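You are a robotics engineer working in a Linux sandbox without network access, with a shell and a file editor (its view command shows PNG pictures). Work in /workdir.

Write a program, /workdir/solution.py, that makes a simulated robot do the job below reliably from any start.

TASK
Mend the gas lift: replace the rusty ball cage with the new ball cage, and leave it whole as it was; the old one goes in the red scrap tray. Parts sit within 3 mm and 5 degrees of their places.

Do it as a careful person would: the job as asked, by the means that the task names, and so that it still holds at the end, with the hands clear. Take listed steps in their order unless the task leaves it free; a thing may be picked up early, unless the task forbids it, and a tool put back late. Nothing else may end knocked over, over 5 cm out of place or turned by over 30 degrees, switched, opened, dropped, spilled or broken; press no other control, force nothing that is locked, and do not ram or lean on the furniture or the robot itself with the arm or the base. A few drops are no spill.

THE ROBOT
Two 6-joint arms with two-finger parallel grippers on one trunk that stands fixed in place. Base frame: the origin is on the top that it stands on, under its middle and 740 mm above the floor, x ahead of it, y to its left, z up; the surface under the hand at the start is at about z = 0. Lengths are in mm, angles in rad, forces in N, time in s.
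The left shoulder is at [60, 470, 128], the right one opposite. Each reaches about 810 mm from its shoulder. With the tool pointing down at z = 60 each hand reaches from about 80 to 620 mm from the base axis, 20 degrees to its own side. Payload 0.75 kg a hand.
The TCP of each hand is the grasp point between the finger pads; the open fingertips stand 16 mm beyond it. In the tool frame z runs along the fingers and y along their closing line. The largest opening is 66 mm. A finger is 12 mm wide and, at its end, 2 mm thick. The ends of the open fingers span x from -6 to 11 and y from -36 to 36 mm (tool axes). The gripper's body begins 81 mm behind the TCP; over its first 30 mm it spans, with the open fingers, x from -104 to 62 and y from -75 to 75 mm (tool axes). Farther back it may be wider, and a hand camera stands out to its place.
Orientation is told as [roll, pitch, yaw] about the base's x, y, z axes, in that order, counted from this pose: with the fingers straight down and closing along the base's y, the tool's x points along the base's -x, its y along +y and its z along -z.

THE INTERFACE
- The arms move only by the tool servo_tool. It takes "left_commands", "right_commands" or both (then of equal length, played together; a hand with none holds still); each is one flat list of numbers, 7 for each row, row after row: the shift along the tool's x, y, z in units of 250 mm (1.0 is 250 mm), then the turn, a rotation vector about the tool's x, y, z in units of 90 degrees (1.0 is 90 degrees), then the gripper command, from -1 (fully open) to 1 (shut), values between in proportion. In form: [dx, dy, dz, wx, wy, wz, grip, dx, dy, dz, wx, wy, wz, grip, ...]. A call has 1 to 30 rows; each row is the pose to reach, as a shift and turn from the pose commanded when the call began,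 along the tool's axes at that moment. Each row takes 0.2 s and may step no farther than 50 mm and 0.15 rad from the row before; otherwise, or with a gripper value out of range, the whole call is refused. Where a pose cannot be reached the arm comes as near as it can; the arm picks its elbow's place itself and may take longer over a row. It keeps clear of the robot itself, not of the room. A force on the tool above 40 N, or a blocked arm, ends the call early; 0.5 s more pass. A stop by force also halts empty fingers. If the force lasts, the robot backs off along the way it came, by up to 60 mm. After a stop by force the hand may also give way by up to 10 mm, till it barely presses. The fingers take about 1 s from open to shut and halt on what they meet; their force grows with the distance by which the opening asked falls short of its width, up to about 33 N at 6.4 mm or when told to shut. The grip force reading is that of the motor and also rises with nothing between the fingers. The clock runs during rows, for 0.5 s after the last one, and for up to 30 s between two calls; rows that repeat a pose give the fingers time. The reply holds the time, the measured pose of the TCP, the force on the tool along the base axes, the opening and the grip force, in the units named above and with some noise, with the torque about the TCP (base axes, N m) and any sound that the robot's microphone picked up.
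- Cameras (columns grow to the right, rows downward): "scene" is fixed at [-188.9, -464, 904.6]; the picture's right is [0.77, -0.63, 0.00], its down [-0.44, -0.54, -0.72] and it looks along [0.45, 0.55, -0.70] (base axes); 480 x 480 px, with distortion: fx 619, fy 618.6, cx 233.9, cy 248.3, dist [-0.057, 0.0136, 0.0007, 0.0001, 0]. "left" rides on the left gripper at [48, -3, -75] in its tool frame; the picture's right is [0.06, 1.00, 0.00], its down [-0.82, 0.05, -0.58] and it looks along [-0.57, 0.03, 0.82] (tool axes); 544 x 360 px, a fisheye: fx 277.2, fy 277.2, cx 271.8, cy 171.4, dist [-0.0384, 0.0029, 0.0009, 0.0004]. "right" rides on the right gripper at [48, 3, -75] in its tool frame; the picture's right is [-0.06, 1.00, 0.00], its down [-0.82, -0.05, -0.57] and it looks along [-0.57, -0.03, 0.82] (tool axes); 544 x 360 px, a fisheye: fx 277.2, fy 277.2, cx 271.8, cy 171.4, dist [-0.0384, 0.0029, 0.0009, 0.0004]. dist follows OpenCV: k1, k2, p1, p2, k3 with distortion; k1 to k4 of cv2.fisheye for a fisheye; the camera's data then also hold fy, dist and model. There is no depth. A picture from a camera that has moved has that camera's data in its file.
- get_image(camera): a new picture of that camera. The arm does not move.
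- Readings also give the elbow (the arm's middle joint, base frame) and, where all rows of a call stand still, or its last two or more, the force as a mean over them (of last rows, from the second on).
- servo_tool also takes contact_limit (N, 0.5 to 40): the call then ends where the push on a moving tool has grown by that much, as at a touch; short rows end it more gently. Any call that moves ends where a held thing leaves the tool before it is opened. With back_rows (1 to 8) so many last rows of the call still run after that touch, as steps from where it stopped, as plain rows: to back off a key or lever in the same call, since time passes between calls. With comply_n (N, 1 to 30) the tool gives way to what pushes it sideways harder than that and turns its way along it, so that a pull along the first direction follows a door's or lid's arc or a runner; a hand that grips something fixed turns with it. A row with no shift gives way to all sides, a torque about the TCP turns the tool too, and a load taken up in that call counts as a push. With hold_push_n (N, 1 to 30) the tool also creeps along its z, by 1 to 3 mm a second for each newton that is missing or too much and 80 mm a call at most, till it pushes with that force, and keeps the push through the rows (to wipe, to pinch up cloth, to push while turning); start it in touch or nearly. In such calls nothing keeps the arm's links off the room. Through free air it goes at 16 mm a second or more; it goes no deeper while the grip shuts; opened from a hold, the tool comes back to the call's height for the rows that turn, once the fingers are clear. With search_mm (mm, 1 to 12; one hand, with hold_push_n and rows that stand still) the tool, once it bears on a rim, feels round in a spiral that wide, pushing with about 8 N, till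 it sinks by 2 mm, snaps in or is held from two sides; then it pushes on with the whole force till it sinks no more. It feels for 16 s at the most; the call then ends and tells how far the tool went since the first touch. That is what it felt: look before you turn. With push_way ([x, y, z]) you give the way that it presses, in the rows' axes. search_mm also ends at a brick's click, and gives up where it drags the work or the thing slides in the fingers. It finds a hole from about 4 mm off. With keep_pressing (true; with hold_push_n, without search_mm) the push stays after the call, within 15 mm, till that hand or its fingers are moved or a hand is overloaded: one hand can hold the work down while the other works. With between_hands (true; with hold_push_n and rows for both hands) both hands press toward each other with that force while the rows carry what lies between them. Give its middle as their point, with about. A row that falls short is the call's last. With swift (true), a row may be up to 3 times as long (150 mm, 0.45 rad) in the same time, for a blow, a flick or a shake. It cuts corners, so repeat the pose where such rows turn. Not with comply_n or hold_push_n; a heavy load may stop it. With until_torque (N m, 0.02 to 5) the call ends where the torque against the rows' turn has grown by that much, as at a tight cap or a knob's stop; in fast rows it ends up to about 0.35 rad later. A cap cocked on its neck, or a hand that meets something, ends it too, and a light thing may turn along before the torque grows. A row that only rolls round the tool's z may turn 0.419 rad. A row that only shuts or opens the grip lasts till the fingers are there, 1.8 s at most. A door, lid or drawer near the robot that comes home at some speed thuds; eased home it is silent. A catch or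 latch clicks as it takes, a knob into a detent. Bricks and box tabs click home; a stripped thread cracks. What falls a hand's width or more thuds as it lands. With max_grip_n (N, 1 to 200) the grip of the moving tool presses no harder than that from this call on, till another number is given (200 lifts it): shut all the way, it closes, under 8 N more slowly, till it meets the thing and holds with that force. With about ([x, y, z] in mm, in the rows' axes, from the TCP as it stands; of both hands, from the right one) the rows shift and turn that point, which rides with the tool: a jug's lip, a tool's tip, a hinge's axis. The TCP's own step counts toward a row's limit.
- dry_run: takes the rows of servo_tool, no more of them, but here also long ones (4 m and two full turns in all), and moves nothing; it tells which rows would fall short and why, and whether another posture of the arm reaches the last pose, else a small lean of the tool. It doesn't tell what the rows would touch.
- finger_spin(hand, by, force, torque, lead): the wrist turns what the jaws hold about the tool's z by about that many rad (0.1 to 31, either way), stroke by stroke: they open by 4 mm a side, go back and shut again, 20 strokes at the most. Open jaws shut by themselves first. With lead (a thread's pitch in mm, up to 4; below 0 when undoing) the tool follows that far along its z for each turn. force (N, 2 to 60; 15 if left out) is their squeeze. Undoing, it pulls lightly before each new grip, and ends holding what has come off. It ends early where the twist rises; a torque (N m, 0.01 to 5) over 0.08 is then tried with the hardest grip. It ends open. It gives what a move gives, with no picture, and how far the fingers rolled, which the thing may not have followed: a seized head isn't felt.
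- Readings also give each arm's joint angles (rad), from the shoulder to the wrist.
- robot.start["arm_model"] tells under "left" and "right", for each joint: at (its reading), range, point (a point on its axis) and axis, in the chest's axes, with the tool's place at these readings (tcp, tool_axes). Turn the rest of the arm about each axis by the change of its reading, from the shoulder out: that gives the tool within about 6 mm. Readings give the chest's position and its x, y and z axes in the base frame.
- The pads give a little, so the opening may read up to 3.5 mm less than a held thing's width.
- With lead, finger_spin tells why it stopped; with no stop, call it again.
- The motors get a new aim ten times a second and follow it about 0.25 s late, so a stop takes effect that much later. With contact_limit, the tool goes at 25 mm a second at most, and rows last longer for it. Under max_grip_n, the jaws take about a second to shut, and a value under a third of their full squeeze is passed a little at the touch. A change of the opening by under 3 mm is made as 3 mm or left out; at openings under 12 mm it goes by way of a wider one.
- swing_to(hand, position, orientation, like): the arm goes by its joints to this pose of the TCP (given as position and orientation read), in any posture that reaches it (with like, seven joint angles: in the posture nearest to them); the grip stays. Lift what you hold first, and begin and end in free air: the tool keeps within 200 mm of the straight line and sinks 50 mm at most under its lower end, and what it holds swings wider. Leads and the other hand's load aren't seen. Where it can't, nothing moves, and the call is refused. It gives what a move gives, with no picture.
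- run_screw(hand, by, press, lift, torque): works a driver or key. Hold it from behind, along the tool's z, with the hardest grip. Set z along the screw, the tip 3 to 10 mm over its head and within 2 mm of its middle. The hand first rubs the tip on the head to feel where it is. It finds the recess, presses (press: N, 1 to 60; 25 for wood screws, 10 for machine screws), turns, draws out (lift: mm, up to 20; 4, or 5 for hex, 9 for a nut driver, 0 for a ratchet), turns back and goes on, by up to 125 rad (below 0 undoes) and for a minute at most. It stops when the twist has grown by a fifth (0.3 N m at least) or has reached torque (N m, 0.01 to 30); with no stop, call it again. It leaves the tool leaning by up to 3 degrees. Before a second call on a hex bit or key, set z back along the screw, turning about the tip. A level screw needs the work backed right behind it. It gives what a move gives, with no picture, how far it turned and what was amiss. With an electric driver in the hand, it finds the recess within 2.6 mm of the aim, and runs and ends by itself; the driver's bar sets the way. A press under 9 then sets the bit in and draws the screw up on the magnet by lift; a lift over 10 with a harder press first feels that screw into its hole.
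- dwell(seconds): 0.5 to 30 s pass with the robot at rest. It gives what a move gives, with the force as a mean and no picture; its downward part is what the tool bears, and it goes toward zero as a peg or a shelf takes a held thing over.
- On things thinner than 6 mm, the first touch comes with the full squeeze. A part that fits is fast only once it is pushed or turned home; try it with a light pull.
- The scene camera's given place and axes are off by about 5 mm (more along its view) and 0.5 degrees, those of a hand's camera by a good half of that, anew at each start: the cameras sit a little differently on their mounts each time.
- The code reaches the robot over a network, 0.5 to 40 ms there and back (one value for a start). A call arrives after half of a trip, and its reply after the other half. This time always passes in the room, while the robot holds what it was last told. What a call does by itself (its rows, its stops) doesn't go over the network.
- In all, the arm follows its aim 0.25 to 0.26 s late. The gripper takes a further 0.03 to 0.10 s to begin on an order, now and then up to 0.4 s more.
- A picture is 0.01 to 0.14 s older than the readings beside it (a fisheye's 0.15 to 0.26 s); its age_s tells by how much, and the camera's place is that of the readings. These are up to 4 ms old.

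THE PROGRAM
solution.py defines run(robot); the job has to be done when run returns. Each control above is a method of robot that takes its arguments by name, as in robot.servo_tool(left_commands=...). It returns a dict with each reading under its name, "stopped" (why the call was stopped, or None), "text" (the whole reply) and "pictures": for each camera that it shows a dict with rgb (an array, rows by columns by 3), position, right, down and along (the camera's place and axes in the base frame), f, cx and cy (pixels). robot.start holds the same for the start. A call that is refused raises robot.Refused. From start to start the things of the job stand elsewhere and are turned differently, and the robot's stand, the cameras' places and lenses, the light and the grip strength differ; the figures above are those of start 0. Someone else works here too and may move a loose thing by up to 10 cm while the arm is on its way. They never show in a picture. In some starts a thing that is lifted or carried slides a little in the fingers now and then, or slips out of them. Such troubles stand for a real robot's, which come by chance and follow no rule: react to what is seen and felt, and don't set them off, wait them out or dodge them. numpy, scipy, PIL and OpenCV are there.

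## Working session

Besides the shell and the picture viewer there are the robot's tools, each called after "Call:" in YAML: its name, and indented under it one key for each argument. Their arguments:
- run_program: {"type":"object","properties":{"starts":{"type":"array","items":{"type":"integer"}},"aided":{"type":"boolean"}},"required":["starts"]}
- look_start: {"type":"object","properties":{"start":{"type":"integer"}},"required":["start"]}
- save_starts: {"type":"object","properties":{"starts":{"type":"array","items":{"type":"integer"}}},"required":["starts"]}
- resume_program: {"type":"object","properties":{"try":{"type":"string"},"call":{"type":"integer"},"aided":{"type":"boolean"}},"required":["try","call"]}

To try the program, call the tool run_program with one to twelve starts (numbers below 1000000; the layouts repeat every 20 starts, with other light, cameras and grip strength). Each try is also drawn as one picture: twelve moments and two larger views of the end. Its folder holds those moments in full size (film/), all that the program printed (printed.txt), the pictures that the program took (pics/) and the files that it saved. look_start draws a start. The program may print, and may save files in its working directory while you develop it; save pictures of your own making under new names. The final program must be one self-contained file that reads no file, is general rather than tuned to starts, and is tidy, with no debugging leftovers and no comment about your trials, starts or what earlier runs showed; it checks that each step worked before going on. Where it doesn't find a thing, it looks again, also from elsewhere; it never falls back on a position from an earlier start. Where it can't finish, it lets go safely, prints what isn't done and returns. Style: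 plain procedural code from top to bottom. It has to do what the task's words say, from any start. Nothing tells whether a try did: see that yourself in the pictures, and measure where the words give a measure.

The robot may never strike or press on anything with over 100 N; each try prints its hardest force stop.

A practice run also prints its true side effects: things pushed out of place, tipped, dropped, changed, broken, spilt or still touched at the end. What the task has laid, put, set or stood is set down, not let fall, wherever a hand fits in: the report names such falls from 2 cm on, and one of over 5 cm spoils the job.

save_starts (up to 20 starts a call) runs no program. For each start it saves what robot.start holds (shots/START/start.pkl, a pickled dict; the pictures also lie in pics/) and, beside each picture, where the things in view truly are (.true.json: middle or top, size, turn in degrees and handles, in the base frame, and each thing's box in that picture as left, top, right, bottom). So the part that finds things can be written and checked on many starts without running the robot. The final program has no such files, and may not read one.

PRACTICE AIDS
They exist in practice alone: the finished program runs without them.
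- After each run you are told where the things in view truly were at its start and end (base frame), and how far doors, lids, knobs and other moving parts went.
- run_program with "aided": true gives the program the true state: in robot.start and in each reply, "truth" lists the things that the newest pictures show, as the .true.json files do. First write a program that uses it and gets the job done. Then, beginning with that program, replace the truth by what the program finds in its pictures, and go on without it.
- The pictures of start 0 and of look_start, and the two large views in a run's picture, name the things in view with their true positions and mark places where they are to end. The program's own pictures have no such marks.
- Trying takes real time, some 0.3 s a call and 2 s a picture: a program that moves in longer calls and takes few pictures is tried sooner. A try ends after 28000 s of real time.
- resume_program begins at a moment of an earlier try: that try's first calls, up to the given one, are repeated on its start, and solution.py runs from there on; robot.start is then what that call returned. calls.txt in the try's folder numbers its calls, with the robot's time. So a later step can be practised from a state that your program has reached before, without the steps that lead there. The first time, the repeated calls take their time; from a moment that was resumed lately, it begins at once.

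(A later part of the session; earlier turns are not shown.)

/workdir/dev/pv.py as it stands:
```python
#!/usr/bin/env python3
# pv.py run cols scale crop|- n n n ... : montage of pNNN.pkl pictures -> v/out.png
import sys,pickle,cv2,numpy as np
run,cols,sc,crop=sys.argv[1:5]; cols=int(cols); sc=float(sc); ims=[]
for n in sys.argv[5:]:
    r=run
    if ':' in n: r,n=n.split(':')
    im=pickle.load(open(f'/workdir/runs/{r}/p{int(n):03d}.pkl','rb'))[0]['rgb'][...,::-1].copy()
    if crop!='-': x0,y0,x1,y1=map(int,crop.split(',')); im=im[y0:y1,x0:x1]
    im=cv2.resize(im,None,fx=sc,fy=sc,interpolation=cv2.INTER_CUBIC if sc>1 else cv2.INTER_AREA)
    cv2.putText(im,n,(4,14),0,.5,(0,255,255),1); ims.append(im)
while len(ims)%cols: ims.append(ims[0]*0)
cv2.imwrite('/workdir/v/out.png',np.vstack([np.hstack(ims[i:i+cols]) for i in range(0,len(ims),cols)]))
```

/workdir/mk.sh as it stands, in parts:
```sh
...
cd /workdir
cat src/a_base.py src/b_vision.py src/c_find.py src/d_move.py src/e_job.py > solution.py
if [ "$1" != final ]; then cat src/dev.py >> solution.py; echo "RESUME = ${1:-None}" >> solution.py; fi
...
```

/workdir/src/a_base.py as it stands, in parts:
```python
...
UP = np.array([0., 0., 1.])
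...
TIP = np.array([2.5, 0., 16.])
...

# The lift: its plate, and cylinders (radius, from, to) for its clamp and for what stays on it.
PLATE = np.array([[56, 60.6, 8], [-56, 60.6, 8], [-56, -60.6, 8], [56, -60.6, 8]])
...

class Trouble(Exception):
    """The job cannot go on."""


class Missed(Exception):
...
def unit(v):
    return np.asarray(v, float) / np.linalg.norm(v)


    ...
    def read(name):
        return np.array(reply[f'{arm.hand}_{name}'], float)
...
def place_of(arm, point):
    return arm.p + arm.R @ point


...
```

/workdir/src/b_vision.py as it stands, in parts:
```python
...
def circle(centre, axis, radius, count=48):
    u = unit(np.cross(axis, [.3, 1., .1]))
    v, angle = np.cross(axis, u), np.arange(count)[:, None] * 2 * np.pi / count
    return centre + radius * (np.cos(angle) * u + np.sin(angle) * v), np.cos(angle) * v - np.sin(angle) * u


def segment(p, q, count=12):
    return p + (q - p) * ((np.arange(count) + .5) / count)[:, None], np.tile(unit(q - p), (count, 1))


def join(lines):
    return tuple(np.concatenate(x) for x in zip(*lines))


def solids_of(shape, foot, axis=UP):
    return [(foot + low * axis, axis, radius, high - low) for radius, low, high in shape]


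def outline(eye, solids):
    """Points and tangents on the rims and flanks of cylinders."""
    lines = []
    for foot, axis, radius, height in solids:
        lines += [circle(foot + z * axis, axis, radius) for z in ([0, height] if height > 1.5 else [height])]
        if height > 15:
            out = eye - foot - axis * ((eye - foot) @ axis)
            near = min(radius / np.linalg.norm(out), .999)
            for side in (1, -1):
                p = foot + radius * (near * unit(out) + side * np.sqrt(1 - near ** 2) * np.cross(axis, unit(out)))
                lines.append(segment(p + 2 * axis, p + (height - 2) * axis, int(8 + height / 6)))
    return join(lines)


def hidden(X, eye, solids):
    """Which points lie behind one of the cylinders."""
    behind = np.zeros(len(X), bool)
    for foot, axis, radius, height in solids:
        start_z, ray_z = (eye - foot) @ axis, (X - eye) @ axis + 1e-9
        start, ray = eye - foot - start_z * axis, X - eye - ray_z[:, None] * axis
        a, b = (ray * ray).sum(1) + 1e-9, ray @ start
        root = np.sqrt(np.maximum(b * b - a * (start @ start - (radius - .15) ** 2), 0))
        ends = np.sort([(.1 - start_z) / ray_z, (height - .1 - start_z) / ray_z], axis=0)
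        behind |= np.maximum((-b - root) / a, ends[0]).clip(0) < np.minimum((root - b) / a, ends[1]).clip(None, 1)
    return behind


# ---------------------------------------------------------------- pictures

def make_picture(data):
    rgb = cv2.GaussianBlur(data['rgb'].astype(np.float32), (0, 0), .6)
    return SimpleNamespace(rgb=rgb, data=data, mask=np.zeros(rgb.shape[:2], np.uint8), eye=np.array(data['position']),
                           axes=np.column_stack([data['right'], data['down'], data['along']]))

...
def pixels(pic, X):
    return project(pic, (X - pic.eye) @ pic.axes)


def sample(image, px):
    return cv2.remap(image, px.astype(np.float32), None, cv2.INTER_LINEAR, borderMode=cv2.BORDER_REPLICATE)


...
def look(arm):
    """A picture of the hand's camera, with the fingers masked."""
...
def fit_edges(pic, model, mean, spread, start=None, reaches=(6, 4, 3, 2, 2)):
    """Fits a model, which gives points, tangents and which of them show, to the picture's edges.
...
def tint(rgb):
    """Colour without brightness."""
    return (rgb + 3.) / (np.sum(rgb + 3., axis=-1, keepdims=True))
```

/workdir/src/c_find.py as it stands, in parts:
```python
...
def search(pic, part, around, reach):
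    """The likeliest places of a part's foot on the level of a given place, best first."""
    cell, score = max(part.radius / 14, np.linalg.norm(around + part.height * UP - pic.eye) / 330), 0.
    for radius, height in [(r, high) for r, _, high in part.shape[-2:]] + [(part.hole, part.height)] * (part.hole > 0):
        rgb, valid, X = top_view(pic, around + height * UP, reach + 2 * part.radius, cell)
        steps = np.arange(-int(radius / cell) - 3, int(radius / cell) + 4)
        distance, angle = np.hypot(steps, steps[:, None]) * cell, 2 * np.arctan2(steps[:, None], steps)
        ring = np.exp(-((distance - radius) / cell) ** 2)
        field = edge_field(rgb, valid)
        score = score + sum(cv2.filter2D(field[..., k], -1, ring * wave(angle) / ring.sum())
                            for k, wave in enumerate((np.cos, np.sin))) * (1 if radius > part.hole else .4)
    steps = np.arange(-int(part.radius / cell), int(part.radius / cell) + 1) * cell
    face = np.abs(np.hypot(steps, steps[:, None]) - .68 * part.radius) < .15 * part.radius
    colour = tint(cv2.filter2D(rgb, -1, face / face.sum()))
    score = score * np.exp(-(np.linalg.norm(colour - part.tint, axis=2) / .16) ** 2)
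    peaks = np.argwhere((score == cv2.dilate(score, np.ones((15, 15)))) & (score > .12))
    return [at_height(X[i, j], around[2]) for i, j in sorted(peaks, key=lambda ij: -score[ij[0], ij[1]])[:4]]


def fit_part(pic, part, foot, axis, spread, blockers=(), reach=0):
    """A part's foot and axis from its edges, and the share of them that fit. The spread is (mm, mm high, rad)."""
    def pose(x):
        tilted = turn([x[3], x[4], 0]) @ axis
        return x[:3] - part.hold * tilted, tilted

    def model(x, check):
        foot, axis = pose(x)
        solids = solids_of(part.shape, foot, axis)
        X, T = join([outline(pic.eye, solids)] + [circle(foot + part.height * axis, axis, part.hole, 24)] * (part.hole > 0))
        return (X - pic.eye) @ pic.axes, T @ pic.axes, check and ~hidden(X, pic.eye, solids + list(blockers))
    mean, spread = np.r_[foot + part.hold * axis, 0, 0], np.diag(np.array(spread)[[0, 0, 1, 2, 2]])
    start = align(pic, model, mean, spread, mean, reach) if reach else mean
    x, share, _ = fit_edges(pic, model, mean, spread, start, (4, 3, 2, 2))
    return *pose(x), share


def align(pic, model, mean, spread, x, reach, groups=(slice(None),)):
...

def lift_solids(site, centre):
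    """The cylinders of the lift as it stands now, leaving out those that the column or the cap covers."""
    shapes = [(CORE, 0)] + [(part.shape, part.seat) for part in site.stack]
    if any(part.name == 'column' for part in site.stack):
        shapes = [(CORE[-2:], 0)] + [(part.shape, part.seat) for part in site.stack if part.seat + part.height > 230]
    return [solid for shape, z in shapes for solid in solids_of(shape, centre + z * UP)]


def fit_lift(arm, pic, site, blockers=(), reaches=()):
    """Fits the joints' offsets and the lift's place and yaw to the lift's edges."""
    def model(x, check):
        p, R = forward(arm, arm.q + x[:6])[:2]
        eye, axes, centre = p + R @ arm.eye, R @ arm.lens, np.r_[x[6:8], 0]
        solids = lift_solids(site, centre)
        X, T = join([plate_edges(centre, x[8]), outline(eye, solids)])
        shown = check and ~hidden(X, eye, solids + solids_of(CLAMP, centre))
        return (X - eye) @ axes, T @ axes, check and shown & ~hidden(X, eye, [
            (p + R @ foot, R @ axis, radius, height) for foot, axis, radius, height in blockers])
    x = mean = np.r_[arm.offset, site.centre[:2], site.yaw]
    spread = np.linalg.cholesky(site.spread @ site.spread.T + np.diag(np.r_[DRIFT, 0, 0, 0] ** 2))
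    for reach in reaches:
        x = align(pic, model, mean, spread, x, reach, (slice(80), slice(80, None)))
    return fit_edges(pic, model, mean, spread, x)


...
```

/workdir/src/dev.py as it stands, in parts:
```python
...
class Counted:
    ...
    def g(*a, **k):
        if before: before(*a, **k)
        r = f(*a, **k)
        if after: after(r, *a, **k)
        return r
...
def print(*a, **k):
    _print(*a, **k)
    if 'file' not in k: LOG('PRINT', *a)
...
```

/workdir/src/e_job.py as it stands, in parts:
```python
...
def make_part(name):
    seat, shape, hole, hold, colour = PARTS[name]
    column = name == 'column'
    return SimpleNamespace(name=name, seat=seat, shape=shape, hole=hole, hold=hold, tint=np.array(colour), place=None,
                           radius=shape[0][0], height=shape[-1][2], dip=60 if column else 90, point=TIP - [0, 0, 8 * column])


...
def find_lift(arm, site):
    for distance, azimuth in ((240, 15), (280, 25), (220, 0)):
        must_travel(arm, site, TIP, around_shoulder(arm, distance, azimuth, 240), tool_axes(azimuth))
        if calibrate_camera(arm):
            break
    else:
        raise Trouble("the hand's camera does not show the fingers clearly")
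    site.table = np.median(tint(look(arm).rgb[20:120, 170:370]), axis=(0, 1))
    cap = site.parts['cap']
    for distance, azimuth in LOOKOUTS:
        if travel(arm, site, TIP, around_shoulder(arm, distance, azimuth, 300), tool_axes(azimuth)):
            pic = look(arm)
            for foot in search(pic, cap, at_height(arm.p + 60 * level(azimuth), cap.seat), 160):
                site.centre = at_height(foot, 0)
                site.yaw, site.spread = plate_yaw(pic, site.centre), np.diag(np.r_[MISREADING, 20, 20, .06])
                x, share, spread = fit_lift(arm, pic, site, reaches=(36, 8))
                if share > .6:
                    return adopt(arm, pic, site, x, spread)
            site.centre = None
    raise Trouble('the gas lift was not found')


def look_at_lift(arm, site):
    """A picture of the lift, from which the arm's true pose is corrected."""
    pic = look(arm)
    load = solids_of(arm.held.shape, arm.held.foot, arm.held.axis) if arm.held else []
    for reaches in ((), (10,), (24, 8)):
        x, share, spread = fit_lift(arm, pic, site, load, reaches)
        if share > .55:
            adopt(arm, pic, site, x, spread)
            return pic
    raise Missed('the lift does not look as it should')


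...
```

View /workdir/v/out.png

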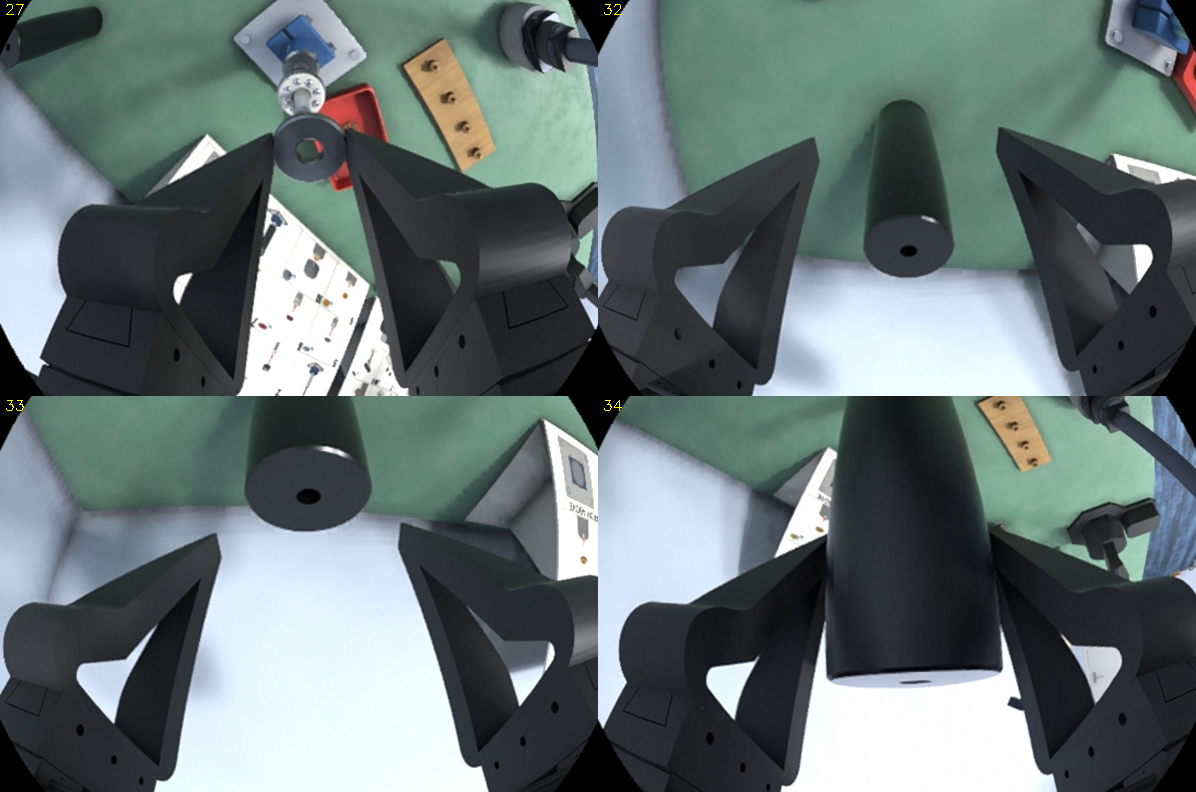

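```bash
cd /workdir; grep -B2 "grip 0 " runs/017_start0/log.txt | cut -c1-150 | head -24; sed -n '/===== column park/,/===== fibre/p' runs/017_start0/log.txt | cut -c1-170
```

```text
[  11   11.9]   nudge [-0.3 -0.1 -1.6] -> [ 290.4 -155.6  236.9] F [3.9 5.4 3.6]
[  11   11.9] descended False miss [-0.2  0.3 -0.1]
[  12   13.3] grip 0 -> 52.5 tip [ 290.9 -155.5  236.7] F [6.1 7.4 9.3]
--
[  34   42.4]   nudge [ 0.0 -0.3 -2.3] -> [ 290.2 -155.7  239.6] F [1.5 3.6 3.3]
[  34   42.4] descended False miss [-0.4  0.1  0.1]
[  35   43.5] grip 0 -> 20.7 tip [ 290.4 -155.8  239.6] F [-2.8 -3.3  0.1]
--
[  57   72.2] descended True miss [0.1 0.7 3.4]
[  58   73.0] ease tip [ 290.7 -155.3  234.4] F [-1.8 -1.3  1.4]
[  59   74.1] grip 0 -> 26.3 tip [ 290.7 -155.2  234.5] F [-0.7 -1.5  0.0]
--
[  83  105.4]   nudge [ 0.2 -0.1 -0.6] -> [ 291.2 -156.5  193.2] F [2.3 3.5 2.2]
[  83  105.4] descended False miss [ 0.4 -0.4  0.2]
[  84  107.0] grip 0 -> 49.2 tip [ 293.4 -152.7  186.2] F [3.4 4.4 4.7]
--
[ 106  138.1]   nudge [ 0.0 -0.1 -0.6] -> [ 291.0 -156.6  226.9] F [1.8 3.9 3.9]
[ 106  138.1] descended False miss [ 0.2 -0.0 -0.3]
[ 107  139.2] grip 0 -> 22.9 tip [ 290.8 -156.5  226.9] F [-1.4  0.0  0.4]
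--
[ 126  167.7]   nudge [-0.6 -1.0 -2.1] -> [ 291.0 -155.2  221.7] F [4.0 6.4 4.2]
[ 126  167.7] descended False miss [ 0.3  0.6 -0.3]
[ 127  168.9] grip 0 -> 24.4 tip [ 291.1 -155.3  221.9] F [ 1.4  3.1 -0.6]
--
[  74   92.0] ===== column park real 107
[  75   93.2] grip 62 -> 62.2 tip [ 274.3 -337.0   27.0] F [ 0.6 -0.7 -2.4]
[  76   97.7] travel True [ 290.6 -156.0  263.5] miss [-1.9 -0.4  0.7] [ 0.1 -0.2  0.1] sag [-2.0  0.3 -6.0  8.1  1.1 -1.5]
[  77   97.7] look p010 tip [ 288.7 -156.4  264.2] w 62.2
[  77   97.7] fit_lift 0.69 moves tip by [-0.2  0.2  0.1] off [ 0.3 -0.2 -0.0 -0.7 -1.0  0.5] [ 290.6 -155.9]
[  77   97.7] fit_part column 0.75 [ 290.8 -156.1   72.9] d [ 0.1 -0.1 -0.1] tilt [-0.0 -0.0]
[  78  100.1] slide [ 290.8 -156.1  269.5] miss [ 0.2  1.2 -5.4] F [2.6 4.3 3.7]
[  79  102.5] slide [ 290.8 -156.1  200.9] miss [ 0.7 -0.5 -2.9] F [4.1 3.6 3.8]
[  79  102.5] descend [ 291.5 -156.5  198.0] to [ 290.8 -156.1  192.9] {} F [4.1 3.6 3.8]
[  80  103.2]   nudge [-0.5  0.3 -1.7] -> [ 291.0 -155.8  197.2] F [2.7 4.1 3.1]
[  81  103.9]   nudge [-0.1 -0.2 -1.7] -> [ 290.7 -155.8  195.6] F [2.9 3.3 3.0]
[  82  104.7]   nudge [ 0.1 -0.2 -1.7] -> [ 290.5 -156.0  194.1] F [3.3 5.2 2.7]
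[  83  105.4]   nudge [ 0.2 -0.1 -0.6] -> [ 291.2 -156.5  193.2] F [2.3 3.5 2.2]
[  83  105.4] descended False miss [ 0.4 -0.4  0.2]
[  84  107.0] grip 0 -> 49.2 tip [ 293.4 -152.7  186.2] F [3.4 4.4 4.7]
[  85  111.3] slide [ 291.3 -155.6  263.5] miss [-1.7  0.7 -2.3] F [ -2.1  -3.0 -10.6]
[  86  116.1] travel True [ 473.6 -397.1  110.0] miss [ 0.1  0.4 -5.0] [ 0.2  0.6 -0.1] sag [ -2.2 -14.3  -8.5   8.6  -1.1  -3.0]
[  87  116.1] look p011 tip [ 478.6 -396.8  218.3] w 48.8
[  87  116.1] fit_part column 0.37 [ 475.4 -396.0  104.6] d [ 1.7  0.6 -0.4] tilt [-0.5 -0.8]
[  87  116.1] fit_part column 0.70 [ 474.0 -396.3  107.1] d [0.3 0.4 2.1] tilt [ 0.6 -0.7]
[  87  116.1] load True [ 61.1   0.8 110.6] [-28.6  -0.5]
[  88  118.1] travel True [ 473.6 -397.1   12.0] miss [0.3 1.0 1.0] [ 0.3  0.1 -0.1] sag [ -1.9 -14.7  -5.7   7.0  -4.0  -2.5]
[  88  118.1] descend [ 473.9 -396.0   13.0] to [ 473.6 -397.1  -12.0] {} F [ 1.8 -0.7 -1.1]
[  89  118.9]   nudge [-0.2 -0.7 -1.9] -> [ 473.8 -397.2   10.9] F [ 4.6  0.4 -1.4]
[  90  119.7]   nudge [-0.2  0.1 -2.1] -> [ 474.0 -397.6    8.4] F [ 4.5  0.6 -0.6]
[  91  120.4]   nudge [-0.3  0.4 -2.0] -> [ 473.2 -397.2    7.3] F [2.9 0.4 0.1]
[  92  121.2]   nudge [ 0.3  0.1 -2.0] -> [ 473.4 -397.4    4.8] F [ 3.6  0.7 -1.0]
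[  93  122.0]   nudge [ 0.1  0.2 -2.0] -> [ 473.9 -396.8    3.7] F [ 3.1  0.6 -0.6]
[  94  122.7]   nudge [-0.2 -0.2 -2.0] -> [ 475.7 -396.0    2.8] F [5.8 2.1 1.8]
[  95  123.4]   nudge [-1.5 -0.7 -1.9] -> [ 477.2 -395.6    2.7] F [7.1 3.9 4.9]
[  95  123.4] descended True miss [ 3.6  1.4 14.7]
[  96  124.2] ease tip [ 477.1 -397.0  114.1] F [-0.6 -0.6 -3.1]
[  97  125.3] grip 62 -> 62.2 tip [ 477.1 -397.0  114.3] F [ 0.1  0.2 -2.7]
[  98  127.6] slide [ 477.1 -397.0  174.3] miss [ 2.1 -0.3  4.4] F [-2.7  0.3 -3.9]
[  98  127.6] ===== fibre washer park real 146
```

```bash
cd /workdir; cat > solution.py <<'E'
def run(robot):
    print(robot.start['text'])
    r = robot.servo_tool(right_commands=[0,0,0,0,0,0,1]*2)
    print(r['text'])
    r = robot.servo_tool(right_commands=[0,0,0,0,0,0,-1]*2)
    print(r['text'])
    r = robot.servo_tool(right_commands=[0,0,0,0,0,0,1]*2)
    print(r['text'])
E
```

```text
(no output)
```

Call:
resume_program:
  try: "018_start0"
  call: 306
  aided: true

```text
start 0: the program ran to its end; ended at 390 s after 3 calls; force stops 0; side effects: lift column is still touched; picture: runs/019_start0/film.png
truly, at the start (base frame, mm): new ball cage middle [167.0, 12.0, 22.0], turned -90.0 degrees; outer column middle [287.0, -157.0, 153.0], turned -90.0 degrees; column end cap middle [287.0, -157.0, 243.0], turned -90.0 degrees; red scrap tray top [313.0, -16.0, 4.0], turned -108.0 degrees; arm pad middle [342.0, 378.0, 37.0], turned -90.0 degrees; pad plate middle [420.0, 378.0, 21.0], turned -90.0 degrees; armrest leaflet middle [566.0, 533.0, 133.0], turned -90.0 degrees; armrest column middle [367.0, 764.0, 105.0], turned -90.0 degrees; height trigger middle [227.0, 738.0, 31.0], turned -90.0 degrees; post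 collar middle [292.0, 778.0, 24.0], turned -90.0 degrees
truly, at the end (base frame, mm): rubber bumper middle [287.0, -157.0, 206.0], turned -90.0 degrees; bearing race middle [287.0, -157.0, 214.0], turned -90.0 degrees; new ball cage middle [287.0, -157.0, 219.0], turned -112.0 degrees; bearing race middle [287.0, -158.0, 224.0], turned -105.0 degrees; fibre washer middle [287.0, -157.0, 228.0], turned -91.0 degrees; outer column middle [468.0, -397.0, 80.0], turned -133.0 degrees; brass washer middle [267.0, -338.0, 2.0], turned -113.0 degrees; rusty ball cage middle [308.0, -29.0, 7.0], turned -144.0 degrees; red scrap tray top [313.0, -22.0, 4.0], turned -108.0 degrees; arm pad middle [342.0, 378.0, 37.0], turned -90.0 degrees; pad plate middle [420.0, 378.0, 21.0], turned -90.0 degrees; armrest leaflet middle [566.0, 533.0, 133.0], turned -90.0 degrees; armrest column middle [367.0, 764.0, 105.0], turned -90.0 degrees; height trigger middle [227.0, 738.0, 31.0], turned -90.0 degrees; scrap tray middle [313.0, -22.0, 14.0], turned -108.0 degrees; post collar middle [292.0, 778.0, 24.0], turned -90.0 degrees
left_ft_force: [-0.5, -0.5, -0.1]
left_mean force: [-0.11, -0.07, 0.25]
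left_wrist_torque: [0.03, 0.01, -0.06]
left_gripper_width: 65.9
left_gripper_force: 0.1
left_joint angles: [0.005, -0.337, 0.0, 1.587, -0.003, 1.901, 0.003]
left_elbow: [16.9, 470.0, 430.9]
right_position: [471.5, -399.1, 125.5]
right_orientation: [0.011, -0.536, 0.157]
right_ft_force: [0.9, -1.4, -0.3]
right_mean force: [2.95, 0.03, 1.24]
right_wrist_torque: [0.12, -0.28, -0.04]
right_gripper_width: 48.5
right_gripper_force: 33.0
right_joint angles: [0.169, -0.042, 0.0, 2.072, 0.007, 0.578, 0.005]
right_elbow: [105.9, -462.0, 430.0]
right joints allow a turn about the tool's z of: [2.967, -2.967]
chest position: [0.0, -0.0, 127.8]
chest axes: [[1.0, 0.0, 0.0], [0.0, 1.0, 0.0], [0.0, 0.0, 1.0]]
clock: 388.8
left_position: [300.4, 469.4, 325.8]
left_orientation: [0.002, 0.009, 0.0]
left_ft_force: [-0.6, 0.4, 0.2]
left_mean force: [-0.1, 0.05, -0.27]
left_wrist_torque: [-0.02, -0.05, -0.01]
left_gripper_width: 65.9
left_gripper_force: 0.1
left_joint angles: [0.005, -0.337, 0.0, 1.587, -0.003, 1.901, 0.003]
left_elbow: [16.9, 470.0, 430.9]
right_position: [471.2, -398.2, 125.5]
right_orientation: [0.016, -0.534, 0.152]
right_ft_force: [3.2, -0.2, 0.0]
right_mean force: [2.71, 0.54, -0.13]
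right_wrist_torque: [-0.04, -0.06, -0.01]
right_gripper_width: 65.5
right_gripper_force: 0.0
right_joint angles: [0.169, -0.042, 0.0, 2.072, 0.012, 0.578, 0.003]
right_elbow: [105.9, -462.0, 430.0]
right joints allow a turn about the tool's z of: [2.967, -2.967]
chest position: [0.0, -0.0, 127.8]
chest axes: [[1.0, 0.0, 0.0], [0.0, 1.0, 0.0], [0.0, 0.0, 1.0]]
clock: 390.4
left_position: [300.4, 469.4, 325.8]
left_orientation: [0.002, 0.009, 0.0]
left_ft_force: [0.1, 0.0, -0.5]
left_mean force: [0.09, 0.02, -0.07]
left_wrist_torque: [-0.02, -0.01, -0.01]
left_gripper_width: 65.9
left_gripper_force: 0.2
left_joint angles: [0.005, -0.337, 0.0, 1.587, -0.003, 1.901, 0.003]
left_elbow: [16.9, 470.0, 430.9]
right_position: [471.1, -398.6, 125.3]
right_orientation: [0.016, -0.534, 0.154]
right_ft_force: [3.1, 0.6, 0.7]
right_mean force: [1.92, 0.58, 0.03]
right_wrist_torque: [0.0, -0.09, -0.01]
right_gripper_width: 48.5
right_gripper_force: 32.9
right_joint angles: [0.168, -0.042, 0.0, 2.072, 0.016, 0.579, -0.002]
right_elbow: [105.9, -462.0, 430.0]
right joints allow a turn about the tool's z of: [2.967, -2.967]
chest position: [0.0, -0.0, 127.8]
chest axes: [[1.0, 0.0, 0.0], [0.0, 1.0, 0.0], [0.0, 0.0, 1.0]]
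```

```bash
cd /workdir; grep -v "^left_\|chest\|elbow\|allow" runs/019_start0/printed.txt | cut -c1-400
```

```text
clock: 386.3
right_position: [471.1, -397.2, 126.1]
right_orientation: [0.014, -0.532, 0.161]
right_ft_force: [4.2, 1.4, 2.1]
right_wrist_torque: [-0.07, 0.26, -0.01]
right_gripper_width: 63.6
right_gripper_force: 0.0
right_joint angles: [0.171, -0.042, 0.0, 2.068, 0.016, 0.585, -0.003]
clock: 387.6
right_position: [471.5, -399.1, 125.5]
right_orientation: [0.011, -0.536, 0.157]
right_ft_force: [0.9, -1.4, -0.3]
right_mean force: [2.95, 0.03, 1.24]
right_wrist_torque: [0.12, -0.28, -0.04]
right_gripper_width: 48.5
right_gripper_force: 33.0
right_joint angles: [0.169, -0.042, 0.0, 2.072, 0.007, 0.578, 0.005]
clock: 388.8
right_position: [471.2, -398.2, 125.5]
right_orientation: [0.016, -0.534, 0.152]
right_ft_force: [3.2, -0.2, 0.0]
right_mean force: [2.71, 0.54, -0.13]
right_wrist_torque: [-0.04, -0.06, -0.01]
right_gripper_width: 65.5
right_gripper_force: 0.0
right_joint angles: [0.169, -0.042, 0.0, 2.072, 0.012, 0.578, 0.003]
clock: 390.4
right_position: [471.1, -398.6, 125.3]
right_orientation: [0.016, -0.534, 0.154]
right_ft_force: [3.1, 0.6, 0.7]
right_mean force: [1.92, 0.58, 0.03]
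right_wrist_torque: [0.0, -0.09, -0.01]
right_gripper_width: 48.5
right_gripper_force: 32.9
right_joint angles: [0.168, -0.042, 0.0, 2.072, 0.016, 0.579, -0.002]
```

```bash
cd /workdir
cat > dev/o2.py <<'E'
import sys,pickle,numpy as np,cv2
src=''.join(open(f'/workdir/src/{n}.py').read() for n in ('a_base','b_vision','c_find','d_move','e_job'))
exec(src)
np.set_printoptions(precision=2,suppress=True,linewidth=200)
class Fake:
    def __init__(s,data): s.data=data
    def get_image(s,camera): return {'pictures':{camera:s.data}}
def load(run,n):
    data,(a,site),truth=pickle.load(open(f'/workdir/runs/{run}/p{n:03d}.pkl','rb'))
    arm=SimpleNamespace(**a); arm.robot=Fake(data)
    for name,part in site.parts.items(): vars(part).update({k:v for k,v in vars(make_part(name)).items() if k!='place'})
    return arm,site,look(arm),truth
def draw(pic,X,im=None,col=(0,0,255),sc=2):
    if im is None: im=cv2.resize(pic.data['rgb'][...,::-1].copy(),None,fx=sc,fy=sc,interpolation=cv2.INTER_CUBIC)
    for u,v in pixels(pic,X):
        u,v=int(round((u+.5)*sc-.5)),int(round((v+.5)*sc-.5))
        if 0<=u<im.shape[1] and 0<=v<im.shape[0]: cv2.circle(im,(u,v),1,col,-1)
    return im
E
cat > /tmp/a1.py <<'E'
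exec(open('/workdir/dev/o2.py').read())
for run,n in (('017_start0',11),('018_start0',34)):
    arm,site,pic,truth=load(run,n)
    part=arm.held
    foot,axis=place_of(arm,part.foot),arm.R@part.axis
    print(foot,axis,[ (t['name'],t.get('centre'),t.keys()) for t in truth if 'outer' in t['name']])
    out=pic.eye-foot-axis*((pic.eye-foot)@axis); d=np.linalg.norm(out); u=unit(out); v=np.cross(axis,u)
    for z in list(range(70,165,6)):
        res=[]
        for side in (1,-1):
            rs=np.arange(19,29,.1); near=rs/d
            X=foot+z*axis+rs[:,None]*(near[:,None]*u+side*np.sqrt(1-near**2)[:,None]*v)
            px=pixels(pic,X); c=sample(pic.rgb,px[None])[0]; g=np.linalg.norm(c[4:]-c[:-4],axis=1)
            res+= [rs[2+g.argmax()],g.max()]
        print(z,np.array(res),round((res[0]+res[2])/2,2))
for r in ('017_start0','018_start0'):
  import glob
  last=None
  for f in sorted(glob.glob(f'/workdir/runs/{r}/p*.pkl')):
    t=pickle.load(open(f,'rb'))[2]
    c=[x.get('centre') or x.get('top') for x in t if 'red scrap' in x['name']]
    if c and c!=last: print(f[-20:],c); last=c
E
python3 /tmp/a1.py
```

```text
[ 473.7  -396.69  104.98] [ 0.01 -0.01  1.  ] [('outer column', [470.0, -398.0, 185.0], dict_keys(['name', 'centre', 'size', 'yaw', 'tilt', 'foot_top_z']))]
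70 [24.8  14.84 25.   23.89] 24.9
76 [24.7  14.68 24.9  24.22] 24.8
82 [24.8  17.91 24.7  20.71] 24.75
88 [24.8  23.71 24.9  22.67] 24.85
94 [24.9  21.45 24.6  19.34] 24.75
100 [25.2  50.5  24.7  19.23] 24.95
106 [25.1  66.83 24.8  29.48] 24.95
112 [25.1  70.77 24.9  58.27] 25.0
118 [26.7  74.83 27.2  72.45] 26.95
124 [25.   29.67 24.7  36.84] 24.85
130 [22.   15.33 24.4  10.9 ] 23.2
136 [24.4  24.4  24.3  40.19] 24.35
142 [24.2  31.52 24.4  97.79] 24.3
148 [ 23.8  148.49  25.2  159.53] 24.5
154 [ 23.5  149.16  26.1  170.87] 24.8
160 [ 23.3  150.96  27.   170.88] 25.15
[ 200.5  -277.89  270.82] [-0.    0.03  1.  ] [('outer column', [195.0, -279.0, 351.0], dict_keys(['name', 'centre', 'size', 'yaw', 'tilt', 'foot_top_z']))]
70 [25.6  42.43 26.5  36.5 ] 26.05
76 [25.5  23.61 26.7  34.92] 26.1
82 [ 25.6  122.77  26.5   36.66] 26.05
88 [25.9  79.63 26.5  40.48] 26.2
94 [26.1  60.57 26.5  46.52] 26.3
100 [25.6  64.62 26.5  49.11] 26.05
106 [28.5  86.37 26.5  53.33] 27.5
112 [25.7  91.43 26.4  45.8 ] 26.05
118 [ 27.2  119.46  26.3   41.48] 26.75
124 [25.5  43.81 26.2  35.93] 25.85
130 [23.   18.26 25.8  13.04] 24.4
136 [25.1  33.36 26.8  14.76] 25.95
142 [24.8  48.31 25.4  27.94] 25.1
148 [ 25.4  165.77  25.1   33.3 ] 25.25
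154 [ 24.4  192.01  25.9  188.14] 25.15
160 [ 27.3  187.79  26.8  201.22] 27.05
/017_start0/p001.pkl [[313.0, -16.0, 4.0]]
/017_start0/p019.pkl [[313.0, -22.0, 4.0]]
/018_start0/p025.pkl [[313.0, -22.0, 4.0]]
```

```bash
cd /workdir; grep "look p\|=====" runs/017_start0/log.txt | head -36 | cut -c1-80; python3 dev/pv.py 017_start0 4 3 230,75,330,185 7 9 13 15 17 24 26 23
```

```text
[   2    1.9] look p001 tip [ 291.4 -407.5  238.7] w 65.9
[   3    1.9] look p002 tip [ 291.4 -407.5  238.7] w 65.9
[   5    5.4] look p003 tip [ 234.6 -189.4  297.8] w 65.9
[   5    5.4] ===== cap park real 6
[   8    8.6] look p004 tip [ 293.5 -156.1  272.3] w 65.9
[  15   20.0] look p005 tip [ 309.8 -470.8  124.7] w 52.5
[  28   32.6] ===== clip park real 35
[  31   39.3] look p006 tip [ 290.5 -157.0  264.0] w 32.9
[  38   49.6] look p007 tip [ 298.5 -392.9  114.1] w 19.6
[  51   63.0] ===== brass washer park real 62
[  54   69.0] look p008 tip [ 289.1 -155.9  263.7] w 40.3
[  62   79.8] look p009 tip [ 272.8 -338.1  111.4] w 26.3
[  74   92.0] ===== column park real 107
[  77   97.7] look p010 tip [ 288.7 -156.4  264.2] w 62.2
[  87  116.1] look p011 tip [ 478.6 -396.8  218.3] w 48.8
[  98  127.6] ===== fibre washer park real 146
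[ 101  133.3] look p012 tip [ 289.9 -157.4  267.0] w 35.9
[ 110  146.3] look p013 tip [ 227.6 -285.3  111.5] w 22.9
[ 121  157.6] ===== race park real 179
[ 124  165.2] look p014 tip [ 289.8 -155.1  261.4] w 38.9
[ 130  175.4] look p015 tip [ 169.4 -246.1  108.6] w 24.4
[ 141  187.1] ===== rusty cage scrap real 210
[ 144  193.2] look p016 tip [ 289.4 -154.8  262.9] w 37.7
[ 153  203.1] look p017 tip [ 234.7 -189.2  267.1] w 22.6
[ 155  205.7] look p018 tip [142.7 -80.4 271.9] w 22.6
[ 167  222.7] ===== new cage put_on real 243
[ 170  229.8] look p019 tip [ 233.1 -189.3  270.4] w 36.3
[ 172  232.7] look p020 tip [143.9 -80.6 274.6] w 36.3
[ 174  237.0] look p021 tip [174.4  16.3  31.1] w 36.3
[ 185  249.9] look p022 tip [165.4  -7.2  71.4] w 38.5
[ 187  251.7] look p023 tip [173.7  16.0  54.2] w 38.5
[ 200  266.7] look p024 tip [ 288.2 -155.3  282.3] w 22.2
[ 223  286.8] ===== race put_on real 300
[ 226  293.1] look p025 tip [ 160.9 -267.3   79.1] w 40.3
[ 228  296.0] look p026 tip [ 173.7 -243.5   29.8] w 40.3
[ 237  308.5] look p027 tip [ 288.8 -154.3  279.4] w 24.4
```

View /workdir/v/out.png

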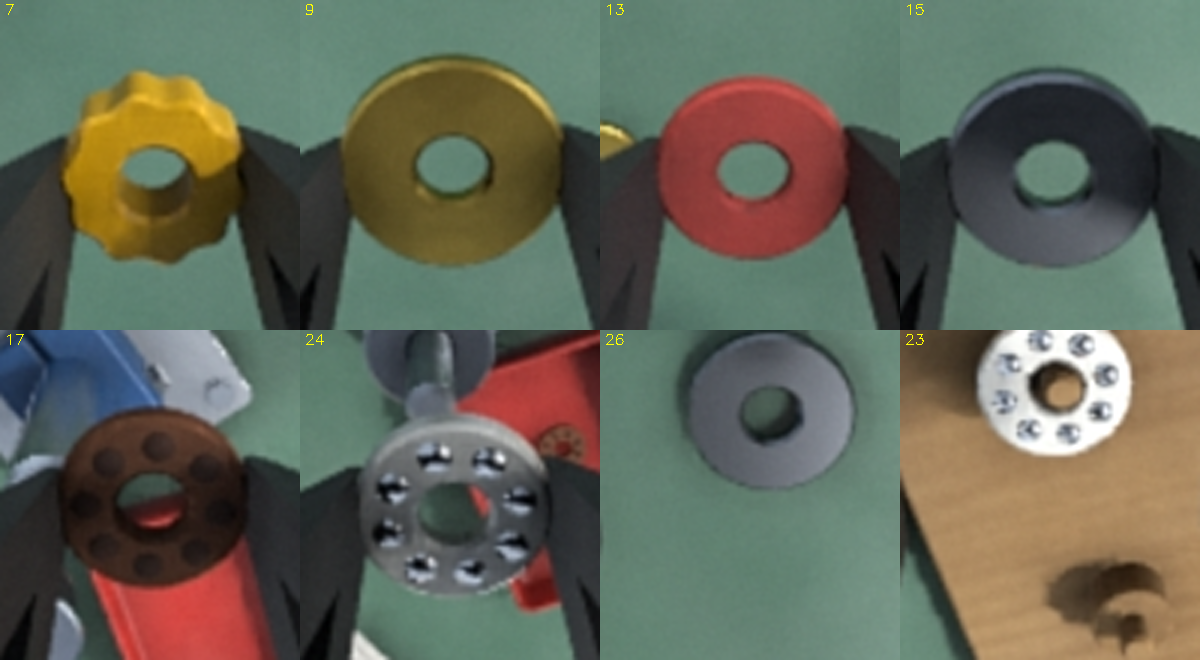

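```bash
cd /workdir; cp -r src src_v1; python3 - <<'E'
s=open('src/a_base.py').read()
a=s.index("# The lift: its plate"); b=s.index("class Trouble")
s=s[:a]+'''# The lift: its plate, and the profiles (radius, height) of its clamp and of what stays on it.
PLATE = np.array([[56, 60.6, 8], [-56, 60.6, 8], [-56, -60.6, 8], [56, -60.6, 8]])
CLAMP = [(36, 9), (36, 60)]
ROD_TOP = 249.5
ROD = [(4, 216), (4, ROD_TOP - 1), (3, ROD_TOP)]
CORE = [[(14, 60), (14, 148)], [(5, 150), (5, 196)], [(11, 200), (11, 212)], [(13, 212), (13, 216)], ROD]

# The loose parts: height of the seat, profile, radius of the hole, height of the fingertips' hold, and tint.
GREY = (.32, .33, .35)
PARTS = {
    'cap': (225, [(27, 0), (27, 27.7), (23.1, 35)], 0, 12, GREY),
    'clip': (238, [(10.6, 0), (10.6, 10)], 4.2, 1.5, (.53, .4, .07)),
    'brass washer': (233, [(14, 0), (14, 4)], 4.6, 0, (.46, .38, .16)),
    'column': (73, [(25, 0), (25, 115), (23.2, 160)], 4.6, 120, GREY),
    'fibre washer': (226, [(12, 0), (12, 3.5)], 4.6, 1.2, (.59, .21, .2)),
    'race': (222, [(13, 0), (13, 4)], 4.6, 0, GREY),
    'rusty cage': (216, [(12, 0), (12, 6)], 4.6, 2, (.48, .31, .21)),
    'new cage': (216, [(12, 0), (12, 6)], 4.6, 1, GREY),
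}


'''+s[b:]
open('src/a_base.py','w').write(s)

s=open('src/b_vision.py').read()
a=s.index("def solids_of"); b=s.index("# ---------------------------------------------------------------- pictures")
s=s[:a]+'''def outline(eye, solids):
    """Points and tangents on the rims and flanks of round solids, each given by its foot, axis and profile."""
    lines = []
    for foot, axis, profile in solids:
        out = eye - foot - axis * ((eye - foot) @ axis)
        near = min(profile[0][0] / np.linalg.norm(out), .999)
        long = np.r_[False, np.diff(profile, axis=0)[:, 1] > 15, False]
        for k, (radius, z) in enumerate(profile):
            if not (long[k] and long[k + 1]):
                lines.append(circle(foot + z * axis, axis, radius))
            for side in (1, -1) * int(long[k]):
                way = near * unit(out) + side * np.sqrt(1 - near ** 2) * np.cross(axis, unit(out))
                lower_radius, lower = profile[k - 1]
                lines.append(segment(foot + (lower + 2) * axis + lower_radius * way, foot + (z - 2) * axis + radius * way,
                                     int(8 + (z - lower) / 6)))
    return join(lines)


def hidden(X, eye, solids):
    """Which points lie behind one of the solids."""
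    behind = np.zeros(len(X), bool)
    for foot, axis, profile in solids:
        start_z, ray_z = (eye - foot) @ axis, (X - eye) @ axis + 1e-9
        start, ray = eye - foot - start_z * axis, X - eye - ray_z[:, None] * axis
        a, b = (ray * ray).sum(1) + 1e-9, ray @ start
        for (lower_radius, lower), (radius, z) in zip(profile, profile[1:]):
            root = np.sqrt(np.maximum(b * b - a * (start @ start - (min(lower_radius, radius) - .15) ** 2), 0))
            ends = np.sort([(lower + .1 - start_z) / ray_z, (z - .1 - start_z) / ray_z], axis=0)
            behind |= np.maximum((-b - root) / a, ends[0]).clip(0) < np.minimum((root - b) / a, ends[1]).clip(None, 1)
    return behind


'''+s[b:]
open('src/b_vision.py','w').write(s)

s=open('src/c_find.py').read()
s=s.replace("[(r, high) for r, _, high in part.shape[-2:]] + [(part.hole","part.profile[-2 if part.hole == 0 else -1:] + [(part.hole")
a=s.index("    def model(x, check):\n        foot, axis = pose(x)"); b=s.index("    mean, spread = np.r_[foot + part.hold * axis")
s=s[:a]+'''    def model(x, check):
        foot, axis = pose(x)
        solid, top = [(foot, axis, part.profile)], foot + part.height * axis
        lines = [outline(pic.eye, solid)] + [circle(end, axis, part.hole, 24) for end in (top, foot) if part.hole]
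        X, T = join(lines)
        shown = check and ~hidden(X, pic.eye, solid)
        if check and part.hole:
            ray = pic.eye - X[-24:]
            shown[-24:] = np.linalg.norm(X[-24:] + ray * (part.height / (ray @ axis))[:, None] - top, axis=1) < part.hole
        return (X - pic.eye) @ pic.axes, T @ pic.axes, check and shown & ~hidden(X, pic.eye, blockers)
'''+s[b:]
a=s.index("def lift_solids"); b=s.index("def fit_lift")
s=s[:a]+'''def lift_solids(site, centre):
    """The solids of the lift as it stands now, leaving out those that the column covers."""
    covered = site.parts['column'] in site.stack
    return [(centre, UP, profile) for profile in ([ROD] if covered else CORE)] + [
        (centre + part.seat * UP, UP, part.profile) for part in site.stack if not covered or part.seat + part.height > 230]


'''+s[b:]
s=s.replace("solids + solids_of(CLAMP, centre))","solids + [(centre, UP, CLAMP)])")
s=s.replace("""        return (X - eye) @ axes, T @ axes, check and shown & ~hidden(X, eye, [
            (p + R @ foot, R @ axis, radius, height) for foot, axis, radius, height in blockers])""",
"""        return (X - eye) @ axes, T @ axes, check and ~hidden(X, eye, solids + [(centre, UP, CLAMP)] + load)""")
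s=s.replace("""        shown = check and ~hidden(X, eye, solids + [(centre, UP, CLAMP)])
""","""        load = [(p + R @ arm.held.foot, R @ arm.held.axis, arm.held.profile)] if arm.held else []
""")
s=s.replace("def fit_lift(arm, pic, site, blockers=(), reaches=()):","def fit_lift(arm, pic, site, reaches):")
open('src/c_find.py','w').write(s)

s=open('src/e_job.py').read()
s=s.replace("seat, shape, hole, hold, colour = PARTS[name]","seat, profile, hole, hold, colour = PARTS[name]").replace("shape=shape","profile=profile").replace("radius=shape[0][0], height=shape[-1][2]","radius=profile[0][0], height=profile[-1][1]")
s=s.replace("    load = solids_of(arm.held.shape, arm.held.foot, arm.held.axis) if arm.held else []\n","").replace("fit_lift(arm, pic, site, load, reaches)","fit_lift(arm, pic, site, reaches)").replace("reaches=(36, 8)","(36, 8)")
open('src/e_job.py','w').write(s)
E
grep -n "solids_of\|\.shape\b" src/*.py
cat > /tmp/a2.py <<'E'
exec(open('/workdir/dev/o2.py').read())
# calibrate effective sizes of held rings: z fixed as noted at the grasp
for n in (5,7,9,13,15,17,24,27):
    arm,site,pic,truth=load('017_start0',n); part=arm.held
    foot,axis=place_of(arm,part.foot),arm.R@part.axis
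    f,a,sh=fit_part(pic,part,foot,axis,(1.5,.8,.03))
    f2,a2,sh2=fit_part(pic,part,foot,axis,(3,3,.03))
    print(n,part.name,'prior',part.foot,'fit',arm.R.T@(f-arm.p),np.degrees(a[:2]),round(sh,2),'wide',arm.R.T@(f2-arm.p),np.degrees(a2[:2]),round(sh2,2))
    if part.hole==0: continue
    # sizes
    def model(x,check):
        ft=foot+np.r_[x[:2],0]; prof=[(x[2],0),(x[2],x[4])]; top=ft+x[4]*axis
        X,T=join([outline(pic.eye,[(ft,axis,prof)])]+[circle(e,axis,x[3],24) for e in (top,ft)])
        shown=~hidden(X,pic.eye,[(ft,axis,prof)]); ray=pic.eye-X[-24:]
        shown[-24:]=np.linalg.norm(X[-24:]+ray*(x[4]/(ray@axis))[:,None]-top,axis=1)<x[3]
        return (X-pic.eye)@pic.axes,T@pic.axes,shown
    x,sh,_=fit_edges(pic,model,np.r_[f[:2]-foot[:2],part.radius,part.hole,part.height],np.diag([1,1,.5,.5,1.]),reaches=(2,2,2))
    print('     sizes',x,round(sh,2))
E
python3 /tmp/a2.py
```

```text
src/b_vision.py:55:    return SimpleNamespace(rgb=rgb, data=data, mask=np.zeros(rgb.shape[:2], np.uint8), eye=np.array(data['position']),
src/b_vision.py:80:    size = np.array(pic.mask.shape[::-1])
5 cap prior [ 2.34  0.04 27.92] fit [ 2.79  0.19 27.74] [-1.38 -0.72] 0.81 wide [ 2.8   0.18 27.72] [-1.35 -0.72] 0.81
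7 clip prior [ 2.48  0.   17.57] fit [ 3.58  0.3  17.79] [-2.06 -1.52] 0.48 wide [ 3.2   0.36 18.64] [-1.39 -1.14] 0.4
     sizes [-1.04 -0.2  10.63  4.47  8.67] 0.63
9 brass washer prior [ 2.49  0.   17.36] fit [ 2.3  -0.01 18.26] [0.78 0.33] 0.68 wide [ 1.4  -0.08 20.04] [-0.84 -0.38] 0.75
     sizes [-0.07 -0.12 13.65  4.52  3.6 ] 0.77
13 fibre washer prior [ 2.49 -0.   16.91] fit [ 2.26 -0.07 16.77] [-0.82 -0.01] 0.68 wide [ 2.34 -0.07 16.62] [-0.69 -0.04] 0.68
     sizes [ 0.3  -0.15 12.05  4.58  3.42] 0.71
15 race prior [ 2.51 -0.   15.71] fit [ 2.94 -0.08 15.78] [ 0.92 -2.1 ] 0.77 wide [ 2.93 -0.07 15.81] [ 0.88 -2.15] 0.78
     sizes [ 0.14 -0.15 13.24  4.6   3.02] 0.84
17 rusty cage prior [ 2.47 -0.   18.26] fit [ 2.67 -0.47 18.44] [-0.49  0.18] 0.48 wide [ 0.44 -0.18 22.37] [0.56 0.87] 0.67
     sizes [ 0.19 -0.5  11.82  4.69  5.69] 0.59
24 new cage prior [ 2.52  0.   16.76] fit [ 2.91  0.16 17.03] [1.41 1.19] 0.52 wide [-0.02  0.03 21.66] [1.55 1.45] 0.69
     sizes [-0.26 -0.47 11.78  4.38  6.13] 0.6
27 race prior [ 2.5  0.  16. ] fit [ 2.02 -0.39 16.4 ] [2.55 0.43] 0.65 wide [ 1.09 -0.13 19.56] [ 2.11 -0.08] 0.58
     sizes [ 0.39  0.   12.82  4.65  4.04] 0.63
```

```bash
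cd /workdir; cat > /tmp/a3.py <<'E'
exec(open('/workdir/dev/o2.py').read())
ims=[]
for n in (7,9,15,17,24,27):
    arm,site,pic,truth=load('017_start0',n); part=arm.held
    foot,axis=place_of(arm,part.foot),arm.R@part.axis
    top=foot+part.height*axis
    X,T=join([outline(pic.eye,[(foot,axis,part.profile)])]+[circle(e,axis,part.hole,24) for e in (top,foot)])
    im=draw(pic,X,sc=5)
    ims.append(im[85*5:172*5,238*5:322*5])
cv2.imwrite('v/out.png',np.vstack([np.hstack(ims[:3]),np.hstack(ims[3:])]))
E
python3 /tmp/a3.py
```

```text
(no output)
```

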